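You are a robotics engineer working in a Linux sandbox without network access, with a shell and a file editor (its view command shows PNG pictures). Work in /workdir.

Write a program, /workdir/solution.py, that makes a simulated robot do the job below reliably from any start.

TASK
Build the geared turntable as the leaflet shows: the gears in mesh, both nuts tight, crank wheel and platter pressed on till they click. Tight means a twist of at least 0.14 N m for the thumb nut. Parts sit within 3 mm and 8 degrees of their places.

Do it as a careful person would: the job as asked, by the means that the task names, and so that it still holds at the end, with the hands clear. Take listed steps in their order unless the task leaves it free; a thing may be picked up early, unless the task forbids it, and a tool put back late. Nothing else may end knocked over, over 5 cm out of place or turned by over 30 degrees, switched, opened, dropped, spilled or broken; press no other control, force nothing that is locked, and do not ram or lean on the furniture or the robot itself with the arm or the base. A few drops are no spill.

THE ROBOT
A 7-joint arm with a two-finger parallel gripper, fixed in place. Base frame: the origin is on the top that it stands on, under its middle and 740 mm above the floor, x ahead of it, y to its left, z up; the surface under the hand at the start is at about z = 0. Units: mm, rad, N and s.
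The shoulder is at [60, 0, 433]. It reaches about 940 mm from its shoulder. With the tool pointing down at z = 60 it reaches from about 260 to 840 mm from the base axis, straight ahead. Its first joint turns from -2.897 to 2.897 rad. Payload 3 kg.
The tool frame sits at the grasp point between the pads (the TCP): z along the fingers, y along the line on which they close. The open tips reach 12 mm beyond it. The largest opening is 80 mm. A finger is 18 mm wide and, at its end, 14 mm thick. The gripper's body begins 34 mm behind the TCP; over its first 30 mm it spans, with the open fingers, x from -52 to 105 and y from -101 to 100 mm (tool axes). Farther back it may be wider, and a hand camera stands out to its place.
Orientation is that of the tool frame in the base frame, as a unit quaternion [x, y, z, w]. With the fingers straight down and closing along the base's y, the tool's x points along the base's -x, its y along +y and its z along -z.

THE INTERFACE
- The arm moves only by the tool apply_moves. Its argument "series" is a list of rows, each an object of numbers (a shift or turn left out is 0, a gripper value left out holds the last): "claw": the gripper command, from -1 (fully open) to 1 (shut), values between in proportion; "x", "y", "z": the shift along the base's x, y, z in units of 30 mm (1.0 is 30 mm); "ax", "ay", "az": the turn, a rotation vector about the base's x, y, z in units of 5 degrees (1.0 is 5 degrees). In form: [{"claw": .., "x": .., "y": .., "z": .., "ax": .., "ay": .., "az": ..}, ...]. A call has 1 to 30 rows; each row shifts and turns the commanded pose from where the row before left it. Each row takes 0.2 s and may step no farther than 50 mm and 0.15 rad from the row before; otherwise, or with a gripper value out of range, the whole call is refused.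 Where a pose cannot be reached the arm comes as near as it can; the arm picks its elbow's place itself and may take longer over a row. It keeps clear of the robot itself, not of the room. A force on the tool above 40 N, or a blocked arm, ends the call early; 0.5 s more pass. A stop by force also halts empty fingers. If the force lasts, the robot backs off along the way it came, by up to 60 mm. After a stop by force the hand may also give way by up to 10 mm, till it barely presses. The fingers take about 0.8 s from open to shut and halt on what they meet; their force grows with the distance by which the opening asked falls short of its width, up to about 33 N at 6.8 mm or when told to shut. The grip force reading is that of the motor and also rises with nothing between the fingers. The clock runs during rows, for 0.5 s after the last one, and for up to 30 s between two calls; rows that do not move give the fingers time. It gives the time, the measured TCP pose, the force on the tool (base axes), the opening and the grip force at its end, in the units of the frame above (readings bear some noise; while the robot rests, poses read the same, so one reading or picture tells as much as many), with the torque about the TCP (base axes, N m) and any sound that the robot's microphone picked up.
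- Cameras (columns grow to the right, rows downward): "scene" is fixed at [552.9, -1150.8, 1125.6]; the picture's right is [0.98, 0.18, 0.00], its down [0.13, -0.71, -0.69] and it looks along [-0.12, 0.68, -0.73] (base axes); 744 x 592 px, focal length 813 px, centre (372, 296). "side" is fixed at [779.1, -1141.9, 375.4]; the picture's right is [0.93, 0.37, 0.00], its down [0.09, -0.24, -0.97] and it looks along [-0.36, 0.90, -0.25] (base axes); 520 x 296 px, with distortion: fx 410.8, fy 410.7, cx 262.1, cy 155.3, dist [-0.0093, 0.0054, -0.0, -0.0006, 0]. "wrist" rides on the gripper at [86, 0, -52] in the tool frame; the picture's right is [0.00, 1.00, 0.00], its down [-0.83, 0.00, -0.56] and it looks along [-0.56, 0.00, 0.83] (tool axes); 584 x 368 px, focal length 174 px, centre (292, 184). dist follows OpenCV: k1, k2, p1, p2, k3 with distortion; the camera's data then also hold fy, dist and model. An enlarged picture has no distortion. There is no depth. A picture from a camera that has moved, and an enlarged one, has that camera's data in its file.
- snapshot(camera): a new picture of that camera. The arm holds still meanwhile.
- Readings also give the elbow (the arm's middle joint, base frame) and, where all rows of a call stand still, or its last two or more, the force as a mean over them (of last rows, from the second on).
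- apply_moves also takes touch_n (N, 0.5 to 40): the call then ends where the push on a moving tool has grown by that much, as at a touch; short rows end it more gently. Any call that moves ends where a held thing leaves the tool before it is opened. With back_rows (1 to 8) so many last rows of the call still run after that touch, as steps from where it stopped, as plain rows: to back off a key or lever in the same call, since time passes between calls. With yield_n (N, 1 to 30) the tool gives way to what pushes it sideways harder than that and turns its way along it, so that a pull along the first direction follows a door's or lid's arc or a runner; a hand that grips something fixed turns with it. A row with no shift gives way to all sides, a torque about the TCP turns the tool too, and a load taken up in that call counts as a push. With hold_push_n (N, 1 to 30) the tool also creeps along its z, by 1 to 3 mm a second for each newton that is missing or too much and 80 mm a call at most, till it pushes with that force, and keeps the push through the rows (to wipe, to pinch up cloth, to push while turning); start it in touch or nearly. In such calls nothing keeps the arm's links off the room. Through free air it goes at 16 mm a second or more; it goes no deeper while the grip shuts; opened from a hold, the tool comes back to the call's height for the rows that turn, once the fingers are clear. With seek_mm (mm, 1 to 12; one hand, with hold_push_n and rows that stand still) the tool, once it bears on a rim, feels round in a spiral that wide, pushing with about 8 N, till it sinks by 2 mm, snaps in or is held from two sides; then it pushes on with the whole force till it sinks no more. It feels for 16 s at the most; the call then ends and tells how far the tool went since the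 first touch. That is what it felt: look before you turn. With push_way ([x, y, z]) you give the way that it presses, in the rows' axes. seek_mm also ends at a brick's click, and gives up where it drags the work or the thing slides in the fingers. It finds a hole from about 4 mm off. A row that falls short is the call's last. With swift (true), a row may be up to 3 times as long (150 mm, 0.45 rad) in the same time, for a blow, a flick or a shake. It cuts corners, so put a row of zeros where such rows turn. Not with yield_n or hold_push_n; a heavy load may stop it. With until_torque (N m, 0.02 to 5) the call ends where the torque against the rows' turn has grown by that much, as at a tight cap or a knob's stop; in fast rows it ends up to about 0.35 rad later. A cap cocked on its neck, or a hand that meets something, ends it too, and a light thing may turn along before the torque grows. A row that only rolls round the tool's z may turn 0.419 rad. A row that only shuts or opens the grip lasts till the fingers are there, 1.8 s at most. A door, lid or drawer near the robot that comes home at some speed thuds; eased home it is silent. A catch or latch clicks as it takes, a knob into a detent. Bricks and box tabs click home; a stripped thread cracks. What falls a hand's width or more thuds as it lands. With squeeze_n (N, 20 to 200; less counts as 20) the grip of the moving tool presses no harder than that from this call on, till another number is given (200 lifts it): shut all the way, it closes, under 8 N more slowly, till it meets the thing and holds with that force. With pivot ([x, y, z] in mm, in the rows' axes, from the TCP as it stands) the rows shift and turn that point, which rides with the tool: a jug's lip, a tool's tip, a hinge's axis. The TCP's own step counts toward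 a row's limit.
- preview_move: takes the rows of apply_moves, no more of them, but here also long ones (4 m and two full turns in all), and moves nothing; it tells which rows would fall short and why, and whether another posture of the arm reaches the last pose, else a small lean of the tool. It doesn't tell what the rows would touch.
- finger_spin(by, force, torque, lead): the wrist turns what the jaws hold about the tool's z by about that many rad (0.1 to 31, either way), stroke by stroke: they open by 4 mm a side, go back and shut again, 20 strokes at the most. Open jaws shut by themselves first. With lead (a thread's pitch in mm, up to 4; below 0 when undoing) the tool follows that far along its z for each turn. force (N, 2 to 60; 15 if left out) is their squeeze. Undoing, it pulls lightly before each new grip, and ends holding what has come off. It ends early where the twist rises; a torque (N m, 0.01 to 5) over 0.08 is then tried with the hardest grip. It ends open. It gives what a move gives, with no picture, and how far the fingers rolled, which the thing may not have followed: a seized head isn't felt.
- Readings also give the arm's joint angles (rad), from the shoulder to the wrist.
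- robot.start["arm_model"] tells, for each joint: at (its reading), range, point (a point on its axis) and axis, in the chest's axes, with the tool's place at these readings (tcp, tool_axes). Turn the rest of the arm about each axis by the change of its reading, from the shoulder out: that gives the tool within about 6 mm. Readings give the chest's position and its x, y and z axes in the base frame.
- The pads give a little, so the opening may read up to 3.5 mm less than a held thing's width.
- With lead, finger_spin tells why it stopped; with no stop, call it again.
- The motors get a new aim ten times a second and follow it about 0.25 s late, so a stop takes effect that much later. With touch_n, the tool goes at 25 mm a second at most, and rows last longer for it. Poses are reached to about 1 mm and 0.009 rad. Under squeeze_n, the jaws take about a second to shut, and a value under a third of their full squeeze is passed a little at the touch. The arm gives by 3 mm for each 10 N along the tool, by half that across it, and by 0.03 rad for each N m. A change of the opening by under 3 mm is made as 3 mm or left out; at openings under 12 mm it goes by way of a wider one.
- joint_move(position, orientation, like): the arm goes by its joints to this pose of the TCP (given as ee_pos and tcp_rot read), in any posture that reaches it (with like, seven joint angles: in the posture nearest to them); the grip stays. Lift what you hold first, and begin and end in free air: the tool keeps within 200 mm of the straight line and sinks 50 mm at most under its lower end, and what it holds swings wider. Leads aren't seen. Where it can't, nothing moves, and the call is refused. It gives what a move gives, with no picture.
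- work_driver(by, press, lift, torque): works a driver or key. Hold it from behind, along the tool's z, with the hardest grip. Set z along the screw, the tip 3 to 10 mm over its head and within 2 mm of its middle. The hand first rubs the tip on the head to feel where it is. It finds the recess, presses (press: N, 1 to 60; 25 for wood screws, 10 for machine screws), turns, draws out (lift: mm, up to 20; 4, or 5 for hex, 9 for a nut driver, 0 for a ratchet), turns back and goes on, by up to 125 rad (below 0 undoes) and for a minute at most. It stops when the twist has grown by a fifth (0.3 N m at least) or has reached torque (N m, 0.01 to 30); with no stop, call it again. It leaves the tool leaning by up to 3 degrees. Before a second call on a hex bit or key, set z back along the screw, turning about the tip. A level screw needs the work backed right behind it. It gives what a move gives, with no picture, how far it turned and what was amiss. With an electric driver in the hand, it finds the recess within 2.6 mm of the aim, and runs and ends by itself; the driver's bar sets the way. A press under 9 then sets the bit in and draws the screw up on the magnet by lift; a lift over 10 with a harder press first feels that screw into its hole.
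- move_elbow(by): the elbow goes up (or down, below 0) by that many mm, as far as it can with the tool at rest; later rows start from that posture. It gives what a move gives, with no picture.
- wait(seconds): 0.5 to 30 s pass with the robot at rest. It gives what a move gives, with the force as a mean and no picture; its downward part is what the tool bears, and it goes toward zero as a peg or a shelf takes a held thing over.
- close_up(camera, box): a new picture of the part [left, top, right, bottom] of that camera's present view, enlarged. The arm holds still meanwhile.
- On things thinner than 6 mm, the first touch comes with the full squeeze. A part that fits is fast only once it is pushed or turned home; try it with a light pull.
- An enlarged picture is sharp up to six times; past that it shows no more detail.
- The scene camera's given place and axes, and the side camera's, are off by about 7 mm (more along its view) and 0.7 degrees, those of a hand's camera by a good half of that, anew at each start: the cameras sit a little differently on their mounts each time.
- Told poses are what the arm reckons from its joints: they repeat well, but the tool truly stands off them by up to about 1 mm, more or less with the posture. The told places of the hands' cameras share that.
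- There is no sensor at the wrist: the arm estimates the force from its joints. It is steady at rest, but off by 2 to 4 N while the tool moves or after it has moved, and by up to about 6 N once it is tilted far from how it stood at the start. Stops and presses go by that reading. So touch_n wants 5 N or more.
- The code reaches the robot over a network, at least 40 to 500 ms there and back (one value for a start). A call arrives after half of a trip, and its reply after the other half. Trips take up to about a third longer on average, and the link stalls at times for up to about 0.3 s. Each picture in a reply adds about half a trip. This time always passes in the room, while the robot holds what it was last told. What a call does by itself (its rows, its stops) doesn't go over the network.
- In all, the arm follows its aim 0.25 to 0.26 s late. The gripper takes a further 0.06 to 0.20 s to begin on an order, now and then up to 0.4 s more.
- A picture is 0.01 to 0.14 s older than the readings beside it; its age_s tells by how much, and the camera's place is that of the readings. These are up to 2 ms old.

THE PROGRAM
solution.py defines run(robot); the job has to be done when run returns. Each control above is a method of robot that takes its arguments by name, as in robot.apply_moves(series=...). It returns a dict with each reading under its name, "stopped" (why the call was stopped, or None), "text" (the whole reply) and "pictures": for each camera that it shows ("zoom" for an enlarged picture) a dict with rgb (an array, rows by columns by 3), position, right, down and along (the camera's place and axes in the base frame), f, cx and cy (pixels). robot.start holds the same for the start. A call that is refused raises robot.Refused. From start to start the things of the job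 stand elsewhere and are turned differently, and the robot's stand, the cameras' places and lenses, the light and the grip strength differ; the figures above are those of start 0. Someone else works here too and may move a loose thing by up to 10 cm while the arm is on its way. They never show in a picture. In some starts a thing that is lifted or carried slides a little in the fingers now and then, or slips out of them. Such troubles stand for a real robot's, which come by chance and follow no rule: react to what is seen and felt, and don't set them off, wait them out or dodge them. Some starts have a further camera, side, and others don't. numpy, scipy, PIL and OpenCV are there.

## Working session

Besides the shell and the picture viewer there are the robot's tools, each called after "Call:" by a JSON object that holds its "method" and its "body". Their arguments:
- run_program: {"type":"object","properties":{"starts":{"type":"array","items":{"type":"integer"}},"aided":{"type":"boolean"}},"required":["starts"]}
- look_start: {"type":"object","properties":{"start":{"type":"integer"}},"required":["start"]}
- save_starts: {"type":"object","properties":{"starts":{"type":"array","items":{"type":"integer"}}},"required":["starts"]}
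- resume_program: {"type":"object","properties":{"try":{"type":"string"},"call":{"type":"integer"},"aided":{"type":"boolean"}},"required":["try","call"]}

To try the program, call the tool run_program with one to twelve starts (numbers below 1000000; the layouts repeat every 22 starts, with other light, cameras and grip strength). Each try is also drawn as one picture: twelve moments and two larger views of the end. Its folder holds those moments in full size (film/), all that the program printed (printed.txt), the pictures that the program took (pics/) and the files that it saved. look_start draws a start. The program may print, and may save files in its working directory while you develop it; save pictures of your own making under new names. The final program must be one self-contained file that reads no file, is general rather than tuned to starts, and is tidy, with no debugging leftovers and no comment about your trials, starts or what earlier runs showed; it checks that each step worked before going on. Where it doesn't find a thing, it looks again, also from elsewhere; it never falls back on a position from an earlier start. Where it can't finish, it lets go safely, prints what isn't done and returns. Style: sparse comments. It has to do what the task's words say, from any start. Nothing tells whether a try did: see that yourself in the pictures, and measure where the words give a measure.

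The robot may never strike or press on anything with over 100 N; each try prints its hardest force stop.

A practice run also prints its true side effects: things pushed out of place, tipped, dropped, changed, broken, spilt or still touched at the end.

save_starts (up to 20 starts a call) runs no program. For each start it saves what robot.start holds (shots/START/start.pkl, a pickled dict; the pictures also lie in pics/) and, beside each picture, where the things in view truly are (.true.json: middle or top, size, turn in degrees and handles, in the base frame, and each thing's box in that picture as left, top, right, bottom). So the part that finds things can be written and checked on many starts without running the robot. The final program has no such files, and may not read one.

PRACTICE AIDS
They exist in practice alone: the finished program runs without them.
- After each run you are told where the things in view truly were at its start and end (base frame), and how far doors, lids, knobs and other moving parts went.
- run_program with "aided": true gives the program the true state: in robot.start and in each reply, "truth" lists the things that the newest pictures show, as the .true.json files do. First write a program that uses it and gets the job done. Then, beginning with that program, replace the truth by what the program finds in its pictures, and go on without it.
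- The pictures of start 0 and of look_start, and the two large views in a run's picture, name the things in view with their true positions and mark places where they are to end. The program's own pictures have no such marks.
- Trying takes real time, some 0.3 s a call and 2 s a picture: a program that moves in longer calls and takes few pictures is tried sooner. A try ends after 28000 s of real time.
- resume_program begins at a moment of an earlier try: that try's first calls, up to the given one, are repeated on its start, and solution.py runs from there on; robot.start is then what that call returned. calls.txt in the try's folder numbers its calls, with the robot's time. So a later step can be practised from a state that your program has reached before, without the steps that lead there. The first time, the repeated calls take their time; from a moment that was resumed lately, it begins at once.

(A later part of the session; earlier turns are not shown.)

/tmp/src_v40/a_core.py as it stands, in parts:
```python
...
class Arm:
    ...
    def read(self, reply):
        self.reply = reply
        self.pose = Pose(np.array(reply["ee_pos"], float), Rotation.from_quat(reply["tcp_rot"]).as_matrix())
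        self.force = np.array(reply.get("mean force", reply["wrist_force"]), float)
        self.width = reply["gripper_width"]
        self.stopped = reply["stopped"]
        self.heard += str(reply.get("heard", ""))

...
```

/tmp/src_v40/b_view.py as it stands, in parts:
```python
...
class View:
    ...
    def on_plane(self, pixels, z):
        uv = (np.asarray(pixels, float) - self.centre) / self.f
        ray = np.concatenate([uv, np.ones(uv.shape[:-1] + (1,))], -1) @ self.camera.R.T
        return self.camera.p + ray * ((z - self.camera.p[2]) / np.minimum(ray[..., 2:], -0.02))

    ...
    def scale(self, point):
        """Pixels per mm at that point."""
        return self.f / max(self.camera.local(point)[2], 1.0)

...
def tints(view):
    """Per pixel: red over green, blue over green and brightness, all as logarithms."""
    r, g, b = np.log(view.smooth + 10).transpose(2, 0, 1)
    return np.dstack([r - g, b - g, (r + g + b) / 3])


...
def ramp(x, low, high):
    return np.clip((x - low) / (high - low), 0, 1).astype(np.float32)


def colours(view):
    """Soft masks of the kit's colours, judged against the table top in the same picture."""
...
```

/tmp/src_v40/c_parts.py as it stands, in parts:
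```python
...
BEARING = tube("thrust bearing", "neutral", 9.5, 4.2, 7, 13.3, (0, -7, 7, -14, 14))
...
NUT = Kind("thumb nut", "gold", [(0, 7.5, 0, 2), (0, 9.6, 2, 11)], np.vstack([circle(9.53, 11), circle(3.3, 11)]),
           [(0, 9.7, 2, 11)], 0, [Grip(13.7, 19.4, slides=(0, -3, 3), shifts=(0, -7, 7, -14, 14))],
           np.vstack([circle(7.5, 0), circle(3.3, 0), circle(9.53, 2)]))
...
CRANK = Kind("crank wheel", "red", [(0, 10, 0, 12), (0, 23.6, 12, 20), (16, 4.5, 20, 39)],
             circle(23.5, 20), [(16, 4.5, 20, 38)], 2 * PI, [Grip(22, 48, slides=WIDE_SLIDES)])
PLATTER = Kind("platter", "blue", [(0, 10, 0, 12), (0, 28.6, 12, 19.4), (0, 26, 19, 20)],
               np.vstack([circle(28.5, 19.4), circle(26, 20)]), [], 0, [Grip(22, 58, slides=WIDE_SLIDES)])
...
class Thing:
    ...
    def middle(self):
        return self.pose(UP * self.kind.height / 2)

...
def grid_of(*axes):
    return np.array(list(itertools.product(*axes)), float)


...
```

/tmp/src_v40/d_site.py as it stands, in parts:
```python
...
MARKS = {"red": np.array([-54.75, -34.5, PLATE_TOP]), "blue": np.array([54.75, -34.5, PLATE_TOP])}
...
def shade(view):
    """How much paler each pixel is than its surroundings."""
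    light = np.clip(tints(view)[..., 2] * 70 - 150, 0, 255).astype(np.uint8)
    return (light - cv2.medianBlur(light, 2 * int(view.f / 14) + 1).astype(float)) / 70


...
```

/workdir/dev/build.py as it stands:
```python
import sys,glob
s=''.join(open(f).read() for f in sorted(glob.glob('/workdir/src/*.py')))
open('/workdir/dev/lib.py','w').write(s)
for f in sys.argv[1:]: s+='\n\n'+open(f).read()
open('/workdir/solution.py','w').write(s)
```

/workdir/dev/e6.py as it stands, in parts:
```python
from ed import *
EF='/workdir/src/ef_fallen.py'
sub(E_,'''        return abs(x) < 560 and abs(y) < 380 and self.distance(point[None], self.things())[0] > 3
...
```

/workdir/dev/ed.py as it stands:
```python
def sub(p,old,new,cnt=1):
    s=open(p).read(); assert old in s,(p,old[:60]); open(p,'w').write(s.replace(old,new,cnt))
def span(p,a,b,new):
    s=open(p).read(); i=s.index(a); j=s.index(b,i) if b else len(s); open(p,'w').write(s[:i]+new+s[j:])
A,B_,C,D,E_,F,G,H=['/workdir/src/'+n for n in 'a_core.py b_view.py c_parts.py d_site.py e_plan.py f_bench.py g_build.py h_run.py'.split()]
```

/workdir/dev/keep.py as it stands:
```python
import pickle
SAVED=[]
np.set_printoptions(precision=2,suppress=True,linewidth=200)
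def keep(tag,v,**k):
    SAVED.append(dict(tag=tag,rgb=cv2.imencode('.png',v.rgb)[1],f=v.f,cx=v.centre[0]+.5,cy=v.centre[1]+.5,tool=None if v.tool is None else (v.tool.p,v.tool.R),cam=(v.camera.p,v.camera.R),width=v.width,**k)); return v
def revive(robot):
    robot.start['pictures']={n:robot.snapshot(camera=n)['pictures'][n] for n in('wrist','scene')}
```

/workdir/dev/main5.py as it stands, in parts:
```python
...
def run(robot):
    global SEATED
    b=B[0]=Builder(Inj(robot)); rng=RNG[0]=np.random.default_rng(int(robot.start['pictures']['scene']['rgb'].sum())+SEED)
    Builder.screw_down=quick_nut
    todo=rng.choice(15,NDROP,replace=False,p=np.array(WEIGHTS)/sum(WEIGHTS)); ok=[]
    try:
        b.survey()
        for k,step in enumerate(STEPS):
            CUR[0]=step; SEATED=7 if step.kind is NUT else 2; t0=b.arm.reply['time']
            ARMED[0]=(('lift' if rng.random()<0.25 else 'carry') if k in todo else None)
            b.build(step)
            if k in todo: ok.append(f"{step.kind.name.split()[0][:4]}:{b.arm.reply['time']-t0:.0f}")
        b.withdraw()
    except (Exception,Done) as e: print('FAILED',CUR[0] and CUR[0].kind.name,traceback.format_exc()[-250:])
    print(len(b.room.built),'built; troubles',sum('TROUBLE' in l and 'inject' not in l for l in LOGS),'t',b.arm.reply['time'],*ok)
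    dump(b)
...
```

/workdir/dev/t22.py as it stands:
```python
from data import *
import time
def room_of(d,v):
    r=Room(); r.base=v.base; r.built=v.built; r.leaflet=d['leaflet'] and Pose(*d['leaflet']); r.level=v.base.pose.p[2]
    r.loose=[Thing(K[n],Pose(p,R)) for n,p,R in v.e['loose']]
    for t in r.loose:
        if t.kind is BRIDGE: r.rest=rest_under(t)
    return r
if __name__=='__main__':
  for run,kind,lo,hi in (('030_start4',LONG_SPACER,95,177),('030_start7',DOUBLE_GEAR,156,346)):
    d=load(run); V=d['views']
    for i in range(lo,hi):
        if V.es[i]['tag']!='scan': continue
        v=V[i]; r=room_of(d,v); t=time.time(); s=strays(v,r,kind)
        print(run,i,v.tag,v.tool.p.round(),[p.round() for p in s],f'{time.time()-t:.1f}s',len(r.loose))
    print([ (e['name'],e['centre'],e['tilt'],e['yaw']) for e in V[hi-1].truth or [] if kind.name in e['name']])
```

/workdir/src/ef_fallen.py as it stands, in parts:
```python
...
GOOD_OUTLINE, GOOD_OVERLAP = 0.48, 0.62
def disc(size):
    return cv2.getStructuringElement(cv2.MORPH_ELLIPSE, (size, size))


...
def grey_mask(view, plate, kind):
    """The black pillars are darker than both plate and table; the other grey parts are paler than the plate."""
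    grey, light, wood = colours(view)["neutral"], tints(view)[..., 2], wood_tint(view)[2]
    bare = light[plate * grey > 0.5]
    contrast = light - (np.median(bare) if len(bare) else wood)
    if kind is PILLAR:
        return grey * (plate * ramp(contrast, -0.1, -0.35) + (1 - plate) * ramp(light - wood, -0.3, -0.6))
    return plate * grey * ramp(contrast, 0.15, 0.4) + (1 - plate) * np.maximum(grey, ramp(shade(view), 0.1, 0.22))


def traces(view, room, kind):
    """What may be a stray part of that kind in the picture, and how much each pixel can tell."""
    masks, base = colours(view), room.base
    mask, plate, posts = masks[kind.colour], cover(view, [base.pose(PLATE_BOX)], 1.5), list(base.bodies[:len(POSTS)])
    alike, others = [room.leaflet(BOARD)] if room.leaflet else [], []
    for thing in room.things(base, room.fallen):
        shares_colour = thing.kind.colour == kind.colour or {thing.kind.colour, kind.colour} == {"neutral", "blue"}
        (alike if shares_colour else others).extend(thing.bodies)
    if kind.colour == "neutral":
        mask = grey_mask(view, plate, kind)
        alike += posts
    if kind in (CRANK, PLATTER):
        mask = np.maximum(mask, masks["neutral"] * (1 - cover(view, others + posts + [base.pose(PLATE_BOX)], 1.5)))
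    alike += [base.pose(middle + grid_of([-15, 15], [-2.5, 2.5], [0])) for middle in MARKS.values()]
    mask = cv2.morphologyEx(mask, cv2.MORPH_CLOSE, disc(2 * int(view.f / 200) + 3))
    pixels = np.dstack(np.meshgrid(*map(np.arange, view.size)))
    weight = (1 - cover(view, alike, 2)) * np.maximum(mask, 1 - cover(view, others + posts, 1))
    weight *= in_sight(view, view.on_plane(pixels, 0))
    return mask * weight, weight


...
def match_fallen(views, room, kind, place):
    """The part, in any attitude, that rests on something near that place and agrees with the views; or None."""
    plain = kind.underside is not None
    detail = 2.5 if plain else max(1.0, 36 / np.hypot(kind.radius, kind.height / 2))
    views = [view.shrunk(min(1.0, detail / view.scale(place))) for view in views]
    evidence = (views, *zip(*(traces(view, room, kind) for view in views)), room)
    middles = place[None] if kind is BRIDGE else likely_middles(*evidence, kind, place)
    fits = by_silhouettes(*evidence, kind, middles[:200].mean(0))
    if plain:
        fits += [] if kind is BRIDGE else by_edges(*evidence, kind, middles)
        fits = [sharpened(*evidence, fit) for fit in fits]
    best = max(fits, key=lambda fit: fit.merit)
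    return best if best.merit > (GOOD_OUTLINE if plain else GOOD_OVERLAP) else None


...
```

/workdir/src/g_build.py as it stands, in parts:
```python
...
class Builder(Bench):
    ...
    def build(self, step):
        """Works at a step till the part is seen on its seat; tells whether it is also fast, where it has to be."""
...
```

```bash
cd /workdir && python3 dev/build.py && cd dev && cat t43.py t32.py cs.py && grep -n "def shade" -A14 ../src/d_site.py && grep -n "def spots" -A14 ../src/d_site.py && grep -n "^MARKS" -A3 ../src/d_site.py
```

```text
from t22 import *
ims=[]
def g(m): return cv2.cvtColor((np.clip(m,0,1)*255).astype(np.uint8),cv2.COLOR_GRAY2RGB)
for run,i in (('040_start30',71),('040_start41',54),('040_start30',131),('040_start41',60)):
    d=load(run); v=d['views'][i]; r=room_of(d,v)
    if v.tag=='examine': v=v.shrunk(2.5/v.scale(v.on_plane(v.centre,10))); v.tag='examine'
    m,w=traces(v,r,BEARING); print(v.tag,v.scale(r.base.pose.p),[(round(a,2),p.round()) for a,p in strays(v,r,BEARING)] if v.tag!='examine' else '')
    ims+=[cv2.resize(x,(584,368)) for x in (v.rgb,g(m),np.dstack([g(colours(v)['gold'])[...,0],g(ramp(-shade(v),.1,.4))[...,0],g(ramp(shade(v),.1,.4))[...,0]]))]
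sheet(ims,'/tmp/a.png',3,0.9)
from cs import *
import sys
sel=eval(sys.argv[1])
for k in sel:
    t=T[k]; views,room,kind=case(t); t0=time.time()
    r=match_fallen(views,room,kind,t['place']); tr=t['truth']
    print(k,t['run'][4:],kind.name,f'm{r.merit:.2f} tilt{r.pose.tilt/DEG:.0f}',r.middle.round(),(f"err{(r.middle-tr['centre']).round(1)} T{tr['tilt']}" if tr else 'NEG'),'was',re.search(r'm-?\d\.\d+',t['txt'])[0],f'{time.time()-t0:.0f}s',flush=True)
from t22 import *
import re
def case(t):
    V=Lazy(t['es'],t['mount'] and Pose(*t['mount'])); V.table=t['table']; views=[V[i] for i in range(len(V))]
    kind=K[t['name']]; r=room_of(t,views[0]); r.rest=REST[t['run']]+(REST2[t['run']] if kind is BRIDGE else []); return views,r,kind
T=pickle.load(open('/workdir/dev/cases.pkl','rb'))

import os,lib
if not os.path.exists('/workdir/dev/rests.pkl'): pickle.dump({},open('/workdir/dev/rests.pkl','wb'))
_R=pickle.load(open('/workdir/dev/rests.pkl','rb'))
for run in {t['run'] for t in T}-set(_R):
    _R[run]=next((p,R) for e in load(run)['views'].es for n,p,R in e['loose'] if n=='bridge'); pickle.dump(_R,open('/workdir/dev/rests.pkl','wb'))
REST={k:rest_under(Thing(BRIDGE,Pose(*v))) for k,v in _R.items()}
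lib.GOOD_OUTLINE=lib.GOOD_OVERLAP=-9

_R=pickle.load(open('/workdir/dev/rests2.pkl','rb')) if os.path.exists('/workdir/dev/rests2.pkl') else {}
for run in {t['run'] for t in T if t['name']=='bridge'}-set(_R):
    _R[run]=next((lambda P:(P.p,P.R))(Pose(*e['tool'])@Pose(*e['held'][1:])) for e in load(run)['views'].es if e.get('held') and e['held'][0]=='bridge'); pickle.dump(_R,open('/workdir/dev/rests2.pkl','wb'))
REST2={k:rest_under(Thing(BRIDGE,Pose(*v))) for k,v in _R.items()}
171:def shade(view):
172-    """How much paler each pixel is than its surroundings."""
173-    light = np.clip(tints(view)[..., 2] * 70 - 150, 0, 255).astype(np.uint8)
174-    return (light - cv2.medianBlur(light, 2 * int(view.f / 14) + 1).astype(float)) / 70
175-
176-
177-def spots(view):
178-    return ramp(abs(shade(view)), 0.08, 0.22)
179-
180-
181-def sightings(view):
182-    """Patches on the table that have the colour and the size of a part; the small grey ones may show by shade alone."""
183-    masks, found = colours(view), []
184-    layers = [masks[k] for k in ("red", "green", "blue", "gold", "neutral")] + [1 - masks["wood"], spots(view)]
185-    for layer, pixels in ((layer, pixels) for layer in layers for pixels in blobs(layer, 8)):
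177:def spots(view):
178-    return ramp(abs(shade(view)), 0.08, 0.22)
179-
180-
181-def sightings(view):
182-    """Patches on the table that have the colour and the size of a part; the small grey ones may show by shade alone."""
183-    masks, found = colours(view), []
184-    layers = [masks[k] for k in ("red", "green", "blue", "gold", "neutral")] + [1 - masks["wood"], spots(view)]
185-    for layer, pixels in ((layer, pixels) for layer in layers for pixels in blobs(layer, 8)):
186-        place = view.on_plane(pixels.mean(0), 10)
187-        scale, span = view.scale(place), np.ptp(view.on_plane(pixels, 10), axis=0).max()
188-        if not 9 < span < 230 or place[2] > 11 or pixels.min() < 1 or (pixels.max(0) > view.size - 2).any():
189-            continue
190-        rim = cv2.convexHull(pixels.astype(np.int32))[:, 0]
191-        inside = np.zeros(view.size[::-1], np.uint8)
6:MARKS = {"red": np.array([-54.75, -34.5, PLATE_TOP]), "blue": np.array([54.75, -34.5, PLATE_TOP])}
7-
8-
9-def patch(x0, x1, y0, y1, z, step):
```

```bash
cd /workdir/dev && python3 t43.py
```

```text
fallen_in_view 1.1053279068706316 [(np.float32(0.07), array([471., 214.,  10.])), (np.float32(0.05), array([545., 287.,  10.]))]
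fallen_in_view 1.1088347112645713 [(np.float32(1.18), array([561., 283.,  10.]))]
examine 2.2586649894388047 
examine 2.869206891567446 
```

View /tmp/a.png

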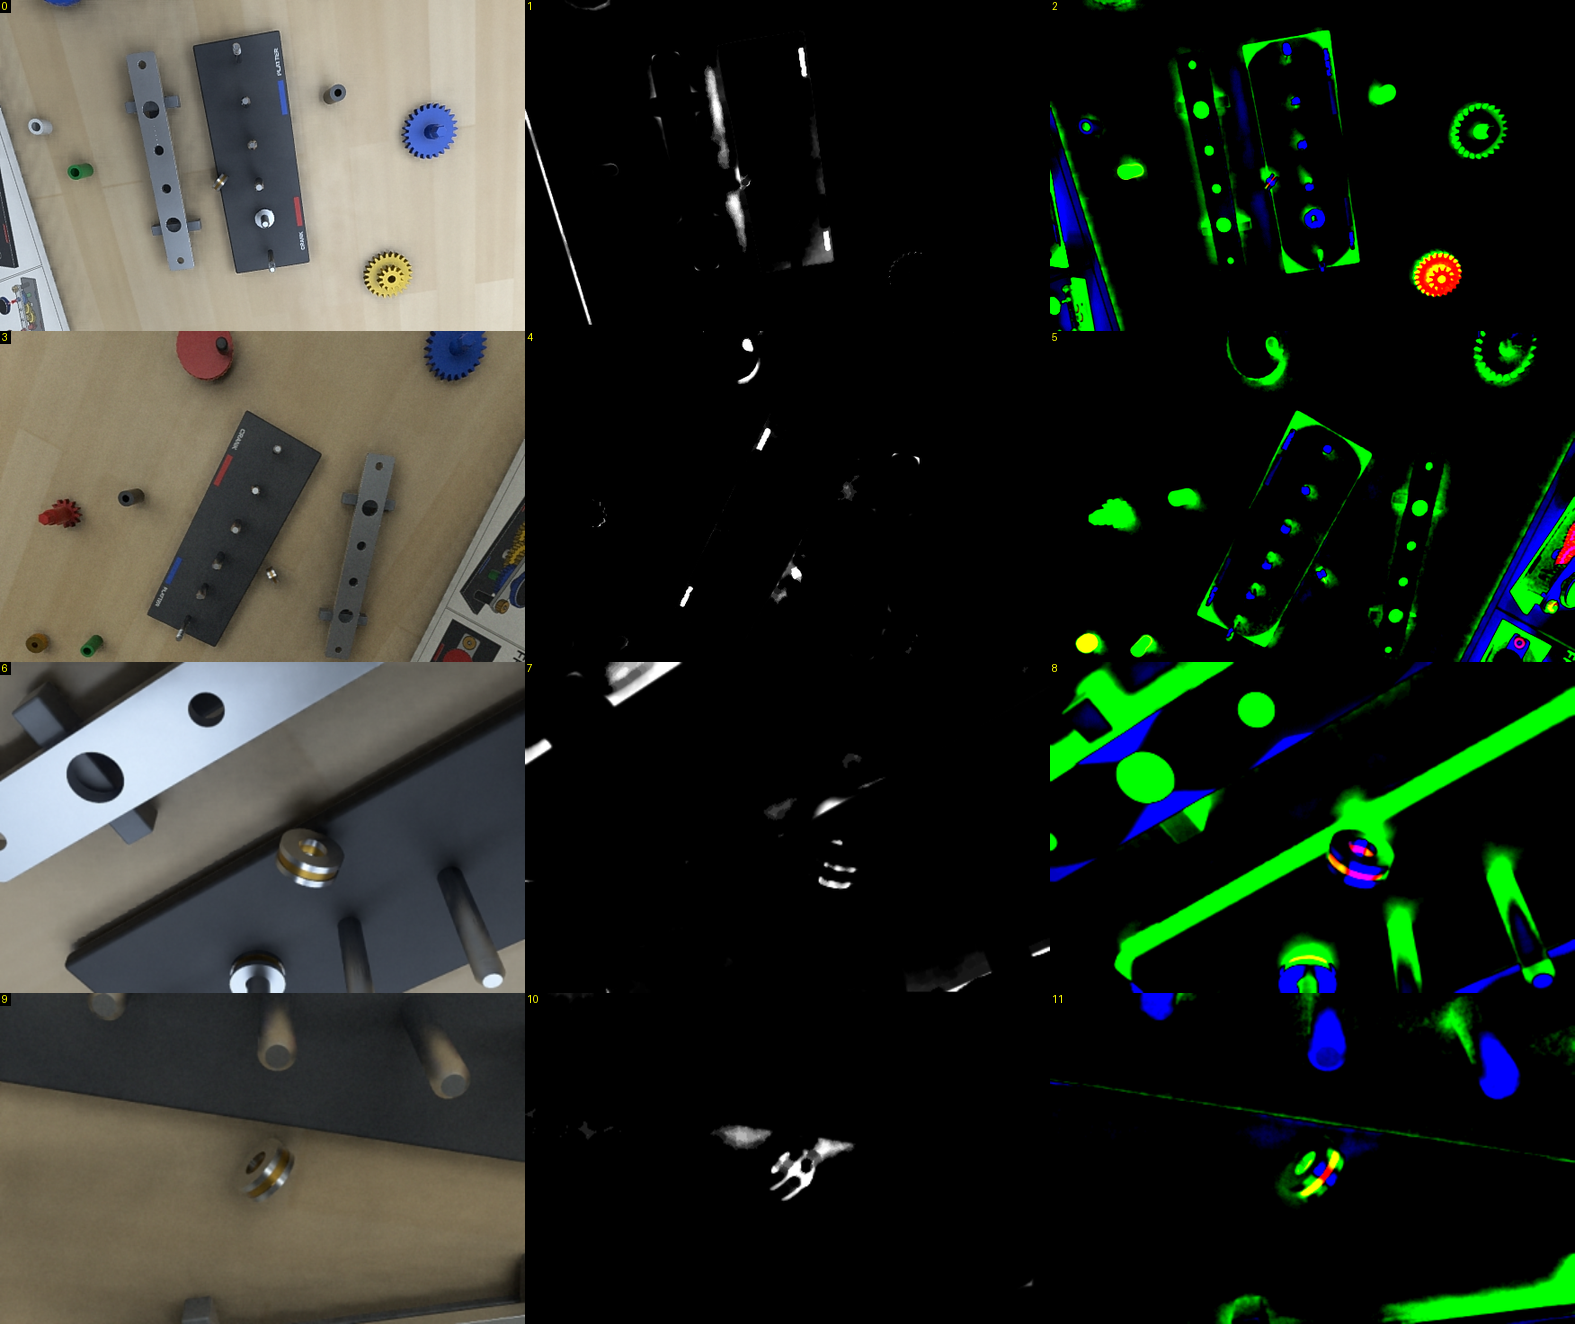

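```bash
cd /workdir/dev && python3 - <<'E'
from ed import *
EF='/workdir/src/ef_fallen.py'
sub(EF,'''    return plate * grey * ramp(contrast, 0.15, 0.4) + (1 - plate) * np.maximum(grey, ramp(shade(view), 0.1, 0.22))
''','''    pale = ramp(shade(view), 0.1, 0.22) * ramp(light - wood, 0.03, 0.12)
    return plate * grey * ramp(contrast, 0.15, 0.4) + (1 - plate) * np.maximum(grey, pale)


def glitter(view, plate, scale):
    """A bearing on its rim mirrors the table, but shows a brass band between glints."""
    masks, size = colours(view), int(7 * scale) | 1
    glints = ramp(cv2.morphologyEx(tints(view)[..., 2], cv2.MORPH_TOPHAT, disc(size)), 0.15, 0.35)
    on_plate = cv2.erode(plate, disc(size)) * masks["wood"]
    return cv2.morphologyEx(np.max([masks["gold"], glints, on_plate], 0), cv2.MORPH_CLOSE, disc(size))
''')
sub(EF,'''        shares_colour = thing.kind.colour == kind.colour or {thing.kind.colour, kind.colour} == {"neutral", "blue"}
''','''        shares_colour = thing.kind.colour == kind.colour or {thing.kind.colour, kind.colour} == {"neutral", "blue"} or kind is BEARING
''')
sub(EF,'''    if kind in (CRANK, PLATTER):
        mask''','''    if kind is BEARING:
        mask = np.maximum(mask, glitter(view, plate, view.scale(view.on_plane(view.size / 2, 10))))
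    if kind in (CRANK, PLATTER):
        mask''')
sub(EF,'''    alike += [base.pose(middle + grid_of([-15, 15], [-2.5, 2.5], [0])) for middle in MARKS.values()]
''','''    lettered = 1.9 if kind.colour == "neutral" else 1.27
    alike += [base.pose(middle + grid_of([-0.27 * middle[0], (lettered - 1) * middle[0]], [-2.5, 2.5], [0])) for middle in MARKS.values()]
''')
E
cd .. && python3 dev/build.py && cd dev && python3 t43.py && python3 t32.py "[155,161,165,170,130]"
```

```text
fallen_in_view 1.1053279068706316 [(np.float32(0.94), array([516., 278.,  10.]))]
fallen_in_view 1.1088347112645713 [(np.float32(1.08), array([562., 283.,  10.]))]
examine 2.2586649894388047 
examine 2.869206891567446 Traceback (most recent call last):
  File "/workdir/dev/t32.py", line 7, in <module>
    print(k,t['run'][4:],kind.name,f'm{r.merit:.2f} tilt{r.pose.tilt/DEG:.0f}',r.middle.round(),(f"err{(r.middle-tr['centre']).round(1)} T{tr['tilt']}" if tr else 'NEG'),'was',re.search(r'm-?\d\.\d+',t['txt'])[0],f'{time.time()-t0:.0f}s',flush=True)
                                                                                                                                                                                ~~~~~~~~~~~~~~~~~~~~~~~~~~~~~~~~~^^^
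TypeError: 'NoneType' object is not subscriptable
```

View /tmp/a.png

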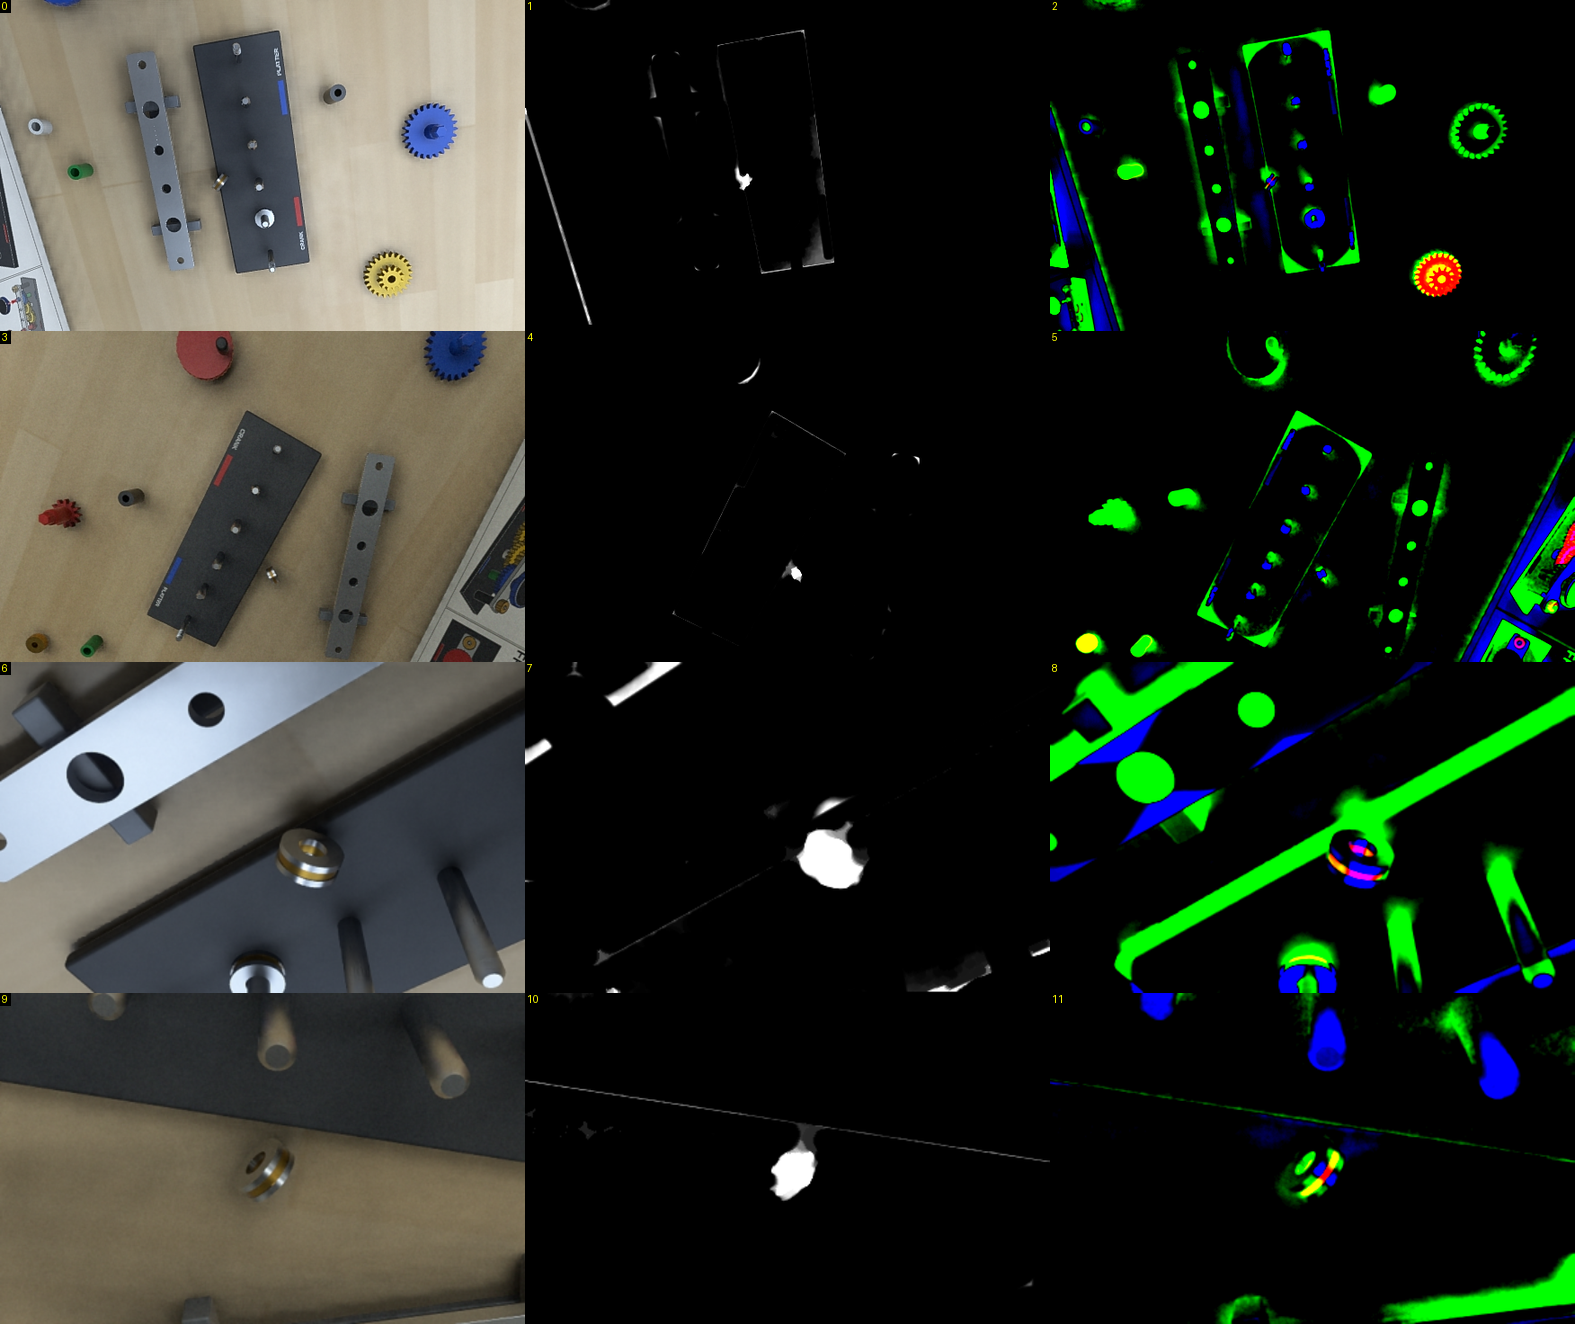

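```bash
cd /workdir/dev && sed -i "s/re.search(r'm-?\\\\d\\\\.\\\\d+',t\['txt'\])\[0\]/(re.search(r'm-?\\\\d\\\\.\\\\d+',t['txt']) or ['None'])[0]/" t32.py && cat t32.py | tail -1 | cut -c1-400 && (python3 t32.py "[155,161,165,170,130,156,157,158,159,160,162]" & python3 t32.py "[163,164,166,169,171,172,173,174,175,176]"; wait)
```

```text
    print(k,t['run'][4:],kind.name,f'm{r.merit:.2f} tilt{r.pose.tilt/DEG:.0f}',r.middle.round(),(f"err{(r.middle-tr['centre']).round(1)} T{tr['tilt']}" if tr else 'NEG'),'was',(re.search(r'm-?\d\.\d+',t['txt']) or ['None'])[0],f'{time.time()-t0:.0f}s',flush=True)
163 start30 thrust bearing m0.04 tilt60 [505.  -2.  11.] NEG was None 7s
155 start30 thrust bearing m0.62 tilt90 [515. 279.  18.] err[ 0.5 -0.1  0.2] T90 was None 7s
164 start30 thrust bearing m0.31 tilt72 [602.  89.  15.] NEG was None 5s
161 start30 thrust bearing m0.56 tilt90 [516. 279.  18.] err[ 0.5  0.2 -0. ] T90 was None 6s
166 start30 thrust bearing m-0.26 tilt74 [384. 250.   6.] NEG was None 6s
165 start30 thrust bearing m0.51 tilt90 [515. 279.  18.] err[ 0.4  0.  -0.1] T90 was None 6s
169 start41 thrust bearing m-0.30 tilt57 [488. 192.  13.] NEG was None 6s
170 start41 thrust bearing m0.43 tilt90 [562. 285.  10.] err[0.5 0.2 0.5] T90 was None 6s
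171 start41 thrust bearing m0.03 tilt99 [652. 192.   9.] NEG was None 6s
130 start27 thrust bearing m0.67 tilt1 [479.  81.   4.] err[ 0.2 -0.4 -0.3] T0 was m0.70 5s
172 start41 thrust bearing m-0.48 tilt86 [289. 113.  17.] NEG was None 5s
156 start30 thrust bearing m-0.60 tilt30 [501. 190.  10.] NEG was None 6s
173 start41 thrust bearing m-0.00 tilt85 [401. 160.  12.] NEG was None 6s
157 start30 thrust bearing m-0.10 tilt60 [530. 393.   5.] NEG was None 6s
174 start41 thrust bearing m-0.08 tilt79 [402. 162.  13.] NEG was None 7s
158 start30 thrust bearing m-0.32 tilt57 [412. 280.  11.] NEG was None 7s
175 start41 thrust bearing m-0.27 tilt93 [841. 237.  12.] NEG was None 7s
159 start30 thrust bearing m0.07 tilt1 [317. 232.   7.] NEG was None 6s
176 start41 thrust bearing m-0.03 tilt72 [405. 162.  11.] NEG was None 7s
160 start30 thrust bearing m0.48 tilt90 [515. 279.  18.] NEG was None 7s
162 start30 thrust bearing m-0.29 tilt69 [464. 170.  21.] NEG was None 7s
```

```bash
cd /workdir/dev && python3 - <<'E'
from ed import *
EF='/workdir/src/ef_fallen.py'
sub(EF,'''    return best if best.merit > (GOOD_OUTLINE if plain else GOOD_OVERLAP) else None''','''    return best if best.merit > (GOOD_OUTLINE - 0.1 * (kind is BEARING) if plain else GOOD_OVERLAP) else None''')
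E
cd .. && python3 dev/build.py && cd dev && (python3 t32.py "[k for k,t in enumerate(T) if t['name'] in ('short spacer',) ]" > /tmp/o1 & python3 t32.py "[k for k,t in enumerate(T) if t['name'] in ('bridge',) and t['truth']][:14]+[k for k,t in enumerate(T) if t['name']=='thrust bearing' and k<155]" > /tmp/o2; wait); cat /tmp/o1 /tmp/o2 | cut -c1-130
```

```text
5 start17 short spacer m0.66 tilt90 [463.  71.   7.] err[-0.2 -0.   0.4] T90 was m0.78 7s
71 start8 short spacer m0.73 tilt90 [498. 222.   8.] err[-0.4  0.1  0.7] T90 was m0.38 7s
72 start8 short spacer m-0.07 tilt94 [547. 379.   8.] NEG was m0.32 7s
73 start8 short spacer m-0.43 tilt67 [440. 265.  35.] NEG was m0.39 6s
74 start8 short spacer m-0.09 tilt20 [316. 228.   7.] NEG was m0.64 7s
75 start8 short spacer m-0.19 tilt49 [534. 357.  41.] NEG was m0.33 7s
76 start8 short spacer m0.76 tilt90 [498. 222.   8.] err[-0.3  0.4  0.8] T90 was m0.17 7s
77 start8 short spacer m-0.41 tilt97 [568. 280.  10.] NEG was m0.21 8s
78 start8 short spacer m0.70 tilt89 [498. 222.   8.] err[-0.1  0.3  0.7] T90 was m0.28 6s
79 start8 short spacer m-0.26 tilt88 [384. 247.   7.] NEG was m0.45 7s
80 start8 short spacer m-0.09 tilt19 [315. 228.   7.] NEG was m0.65 7s
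81 start8 short spacer m-0.39 tilt49 [575. 266.  20.] NEG was m0.22 9s
82 start8 short spacer m-0.45 tilt85 [497. 316.  33.] NEG was m0.23 9s
83 start8 short spacer m0.18 tilt94 [533. 393.   7.] NEG was m0.14 7s
84 start8 short spacer m-0.48 tilt69 [409. 234.  37.] NEG was m0.26 7s
85 start8 short spacer m0.71 tilt91 [498. 222.   8.] err[-0.4  0.4  0.9] T90 was m0.22 7s
86 start8 short spacer m0.10 tilt87 [533. 394.   7.] NEG was m0.32 7s
87 start8 short spacer m-0.02 tilt93 [533. 390.   5.] NEG was m0.46 7s
88 start8 short spacer m-0.04 tilt90 [533. 394.   7.] NEG was m0.37 7s
89 start8 short spacer m0.64 tilt91 [498. 223.   7.] NEG was m0.30 7s
90 start8 short spacer m-0.29 tilt57 [494. 324.  41.] NEG was m0.17 6s
91 start8 short spacer m-0.37 tilt59 [385. 248.  11.] NEG was m0.26 7s
92 start8 short spacer m-0.31 tilt90 [446. 309.  16.] NEG was m0.14 7s
100 start22 short spacer m-0.24 tilt77 [ 386. -178.    5.] NEG was None 7s
101 start22 short spacer m-0.15 tilt85 [ 533. -323.    7.] NEG was None 7s
102 start22 short spacer m0.69 tilt90 [514. -48.   6.] err[ 0.4 -0.3 -0.7] T90 was m0.68 7s
103 start22 short spacer m0.72 tilt90 [ 355. -282.    6.] err[ 0.5 -0.  -1. ] T90 was m0.72 6s
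16 start1 bridge m0.73 tilt1 [ 532. -170.   13.] err[ 40.  -85.3   1.7] T74 was m0.28 11s
17 start1 bridge m0.73 tilt179 [ 532. -170.   13.] err[ 39.8 -85.2   1.6] T74 was m0.30 10s
20 start1 bridge m0.71 tilt1 [ 532. -170.   12.] err[ 40.  -85.4   1.1] T74 was m0.26 11s
29 start10 bridge m0.79 tilt180 [504. 258.  13.] err[ 0.5 -1.6 -0.5] T180 was m0.32 9s
31 start10 bridge m0.79 tilt0 [503. 258.  13.] err[ 0.4 -1.6  0.1] T180 was m0.35 9s
32 start10 bridge m0.78 tilt0 [504. 258.  13.] err[ 0.5 -1.6 -0.3] T180 was m0.24 9s
33 start10 bridge m0.79 tilt180 [503. 258.  13.] err[ 0.1 -1.6 -0.3] T180 was m0.31 12s
34 start10 bridge m0.80 tilt180 [504. 259.  13.] err[ 0.5 -1.4 -0.4] T180 was m0.32 10s
49 start2 bridge m0.84 tilt0 [567. 215.  12.] err[-0.6  1.3 -0.7] T0 was m0.28 9s
50 start2 bridge m0.82 tilt0 [567. 215.  13.] err[-1.   1.2 -0.3] T0 was m0.36 8s
52 start2 bridge m0.82 tilt180 [567. 215.  12.] err[-0.8  1.3 -0.7] T0 was m0.34 10s
54 start2 bridge m0.85 tilt180 [567. 215.  12.] err[-0.6  1.2 -0.6] T0 was m0.28 9s
56 start2 bridge m0.83 tilt180 [567. 215.  12.] err[-0.9  1.4 -0.7] T0 was m0.33 9s
93 start8 bridge m0.78 tilt0 [498. 279.  13.] err[-17.2 -70.   -2.6] T90 was m0.09 10s
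130 start27 thrust bearing m0.67 tilt1 [479.  81.   4.] err[ 0.2 -0.4 -0.3] T0 was m0.70 6s
```

```bash
cd /workdir && python3 - <<'E'
s=open('dev/main5.py').read()
s=s.replace("    Builder.screw_down=quick_nut\n","    if not REAL: Builder.screw_down=quick_nut\n").replace("SEATED=7 if step.kind is NUT else 2","SEATED=7 if step.kind is NUT and not REAL else 2")
s=s.replace("            b.build(step)\n","            if not b.build(step): print('NOT FAST',step.kind.name)\n")
s=s[:s.index('SEED=1')]+"SEED=2;NDROP=3;CAP=3400;REAL=True;WEIGHTS=[2,2,1,1,1,1,1,1,1,1,2,3,3,1.5,1.5]\n"
open('dev/main5.py','w').write(s)
E
python3 dev/build.py dev/keep.py dev/trace.py dev/main5.py
```

```text
(no output)
```

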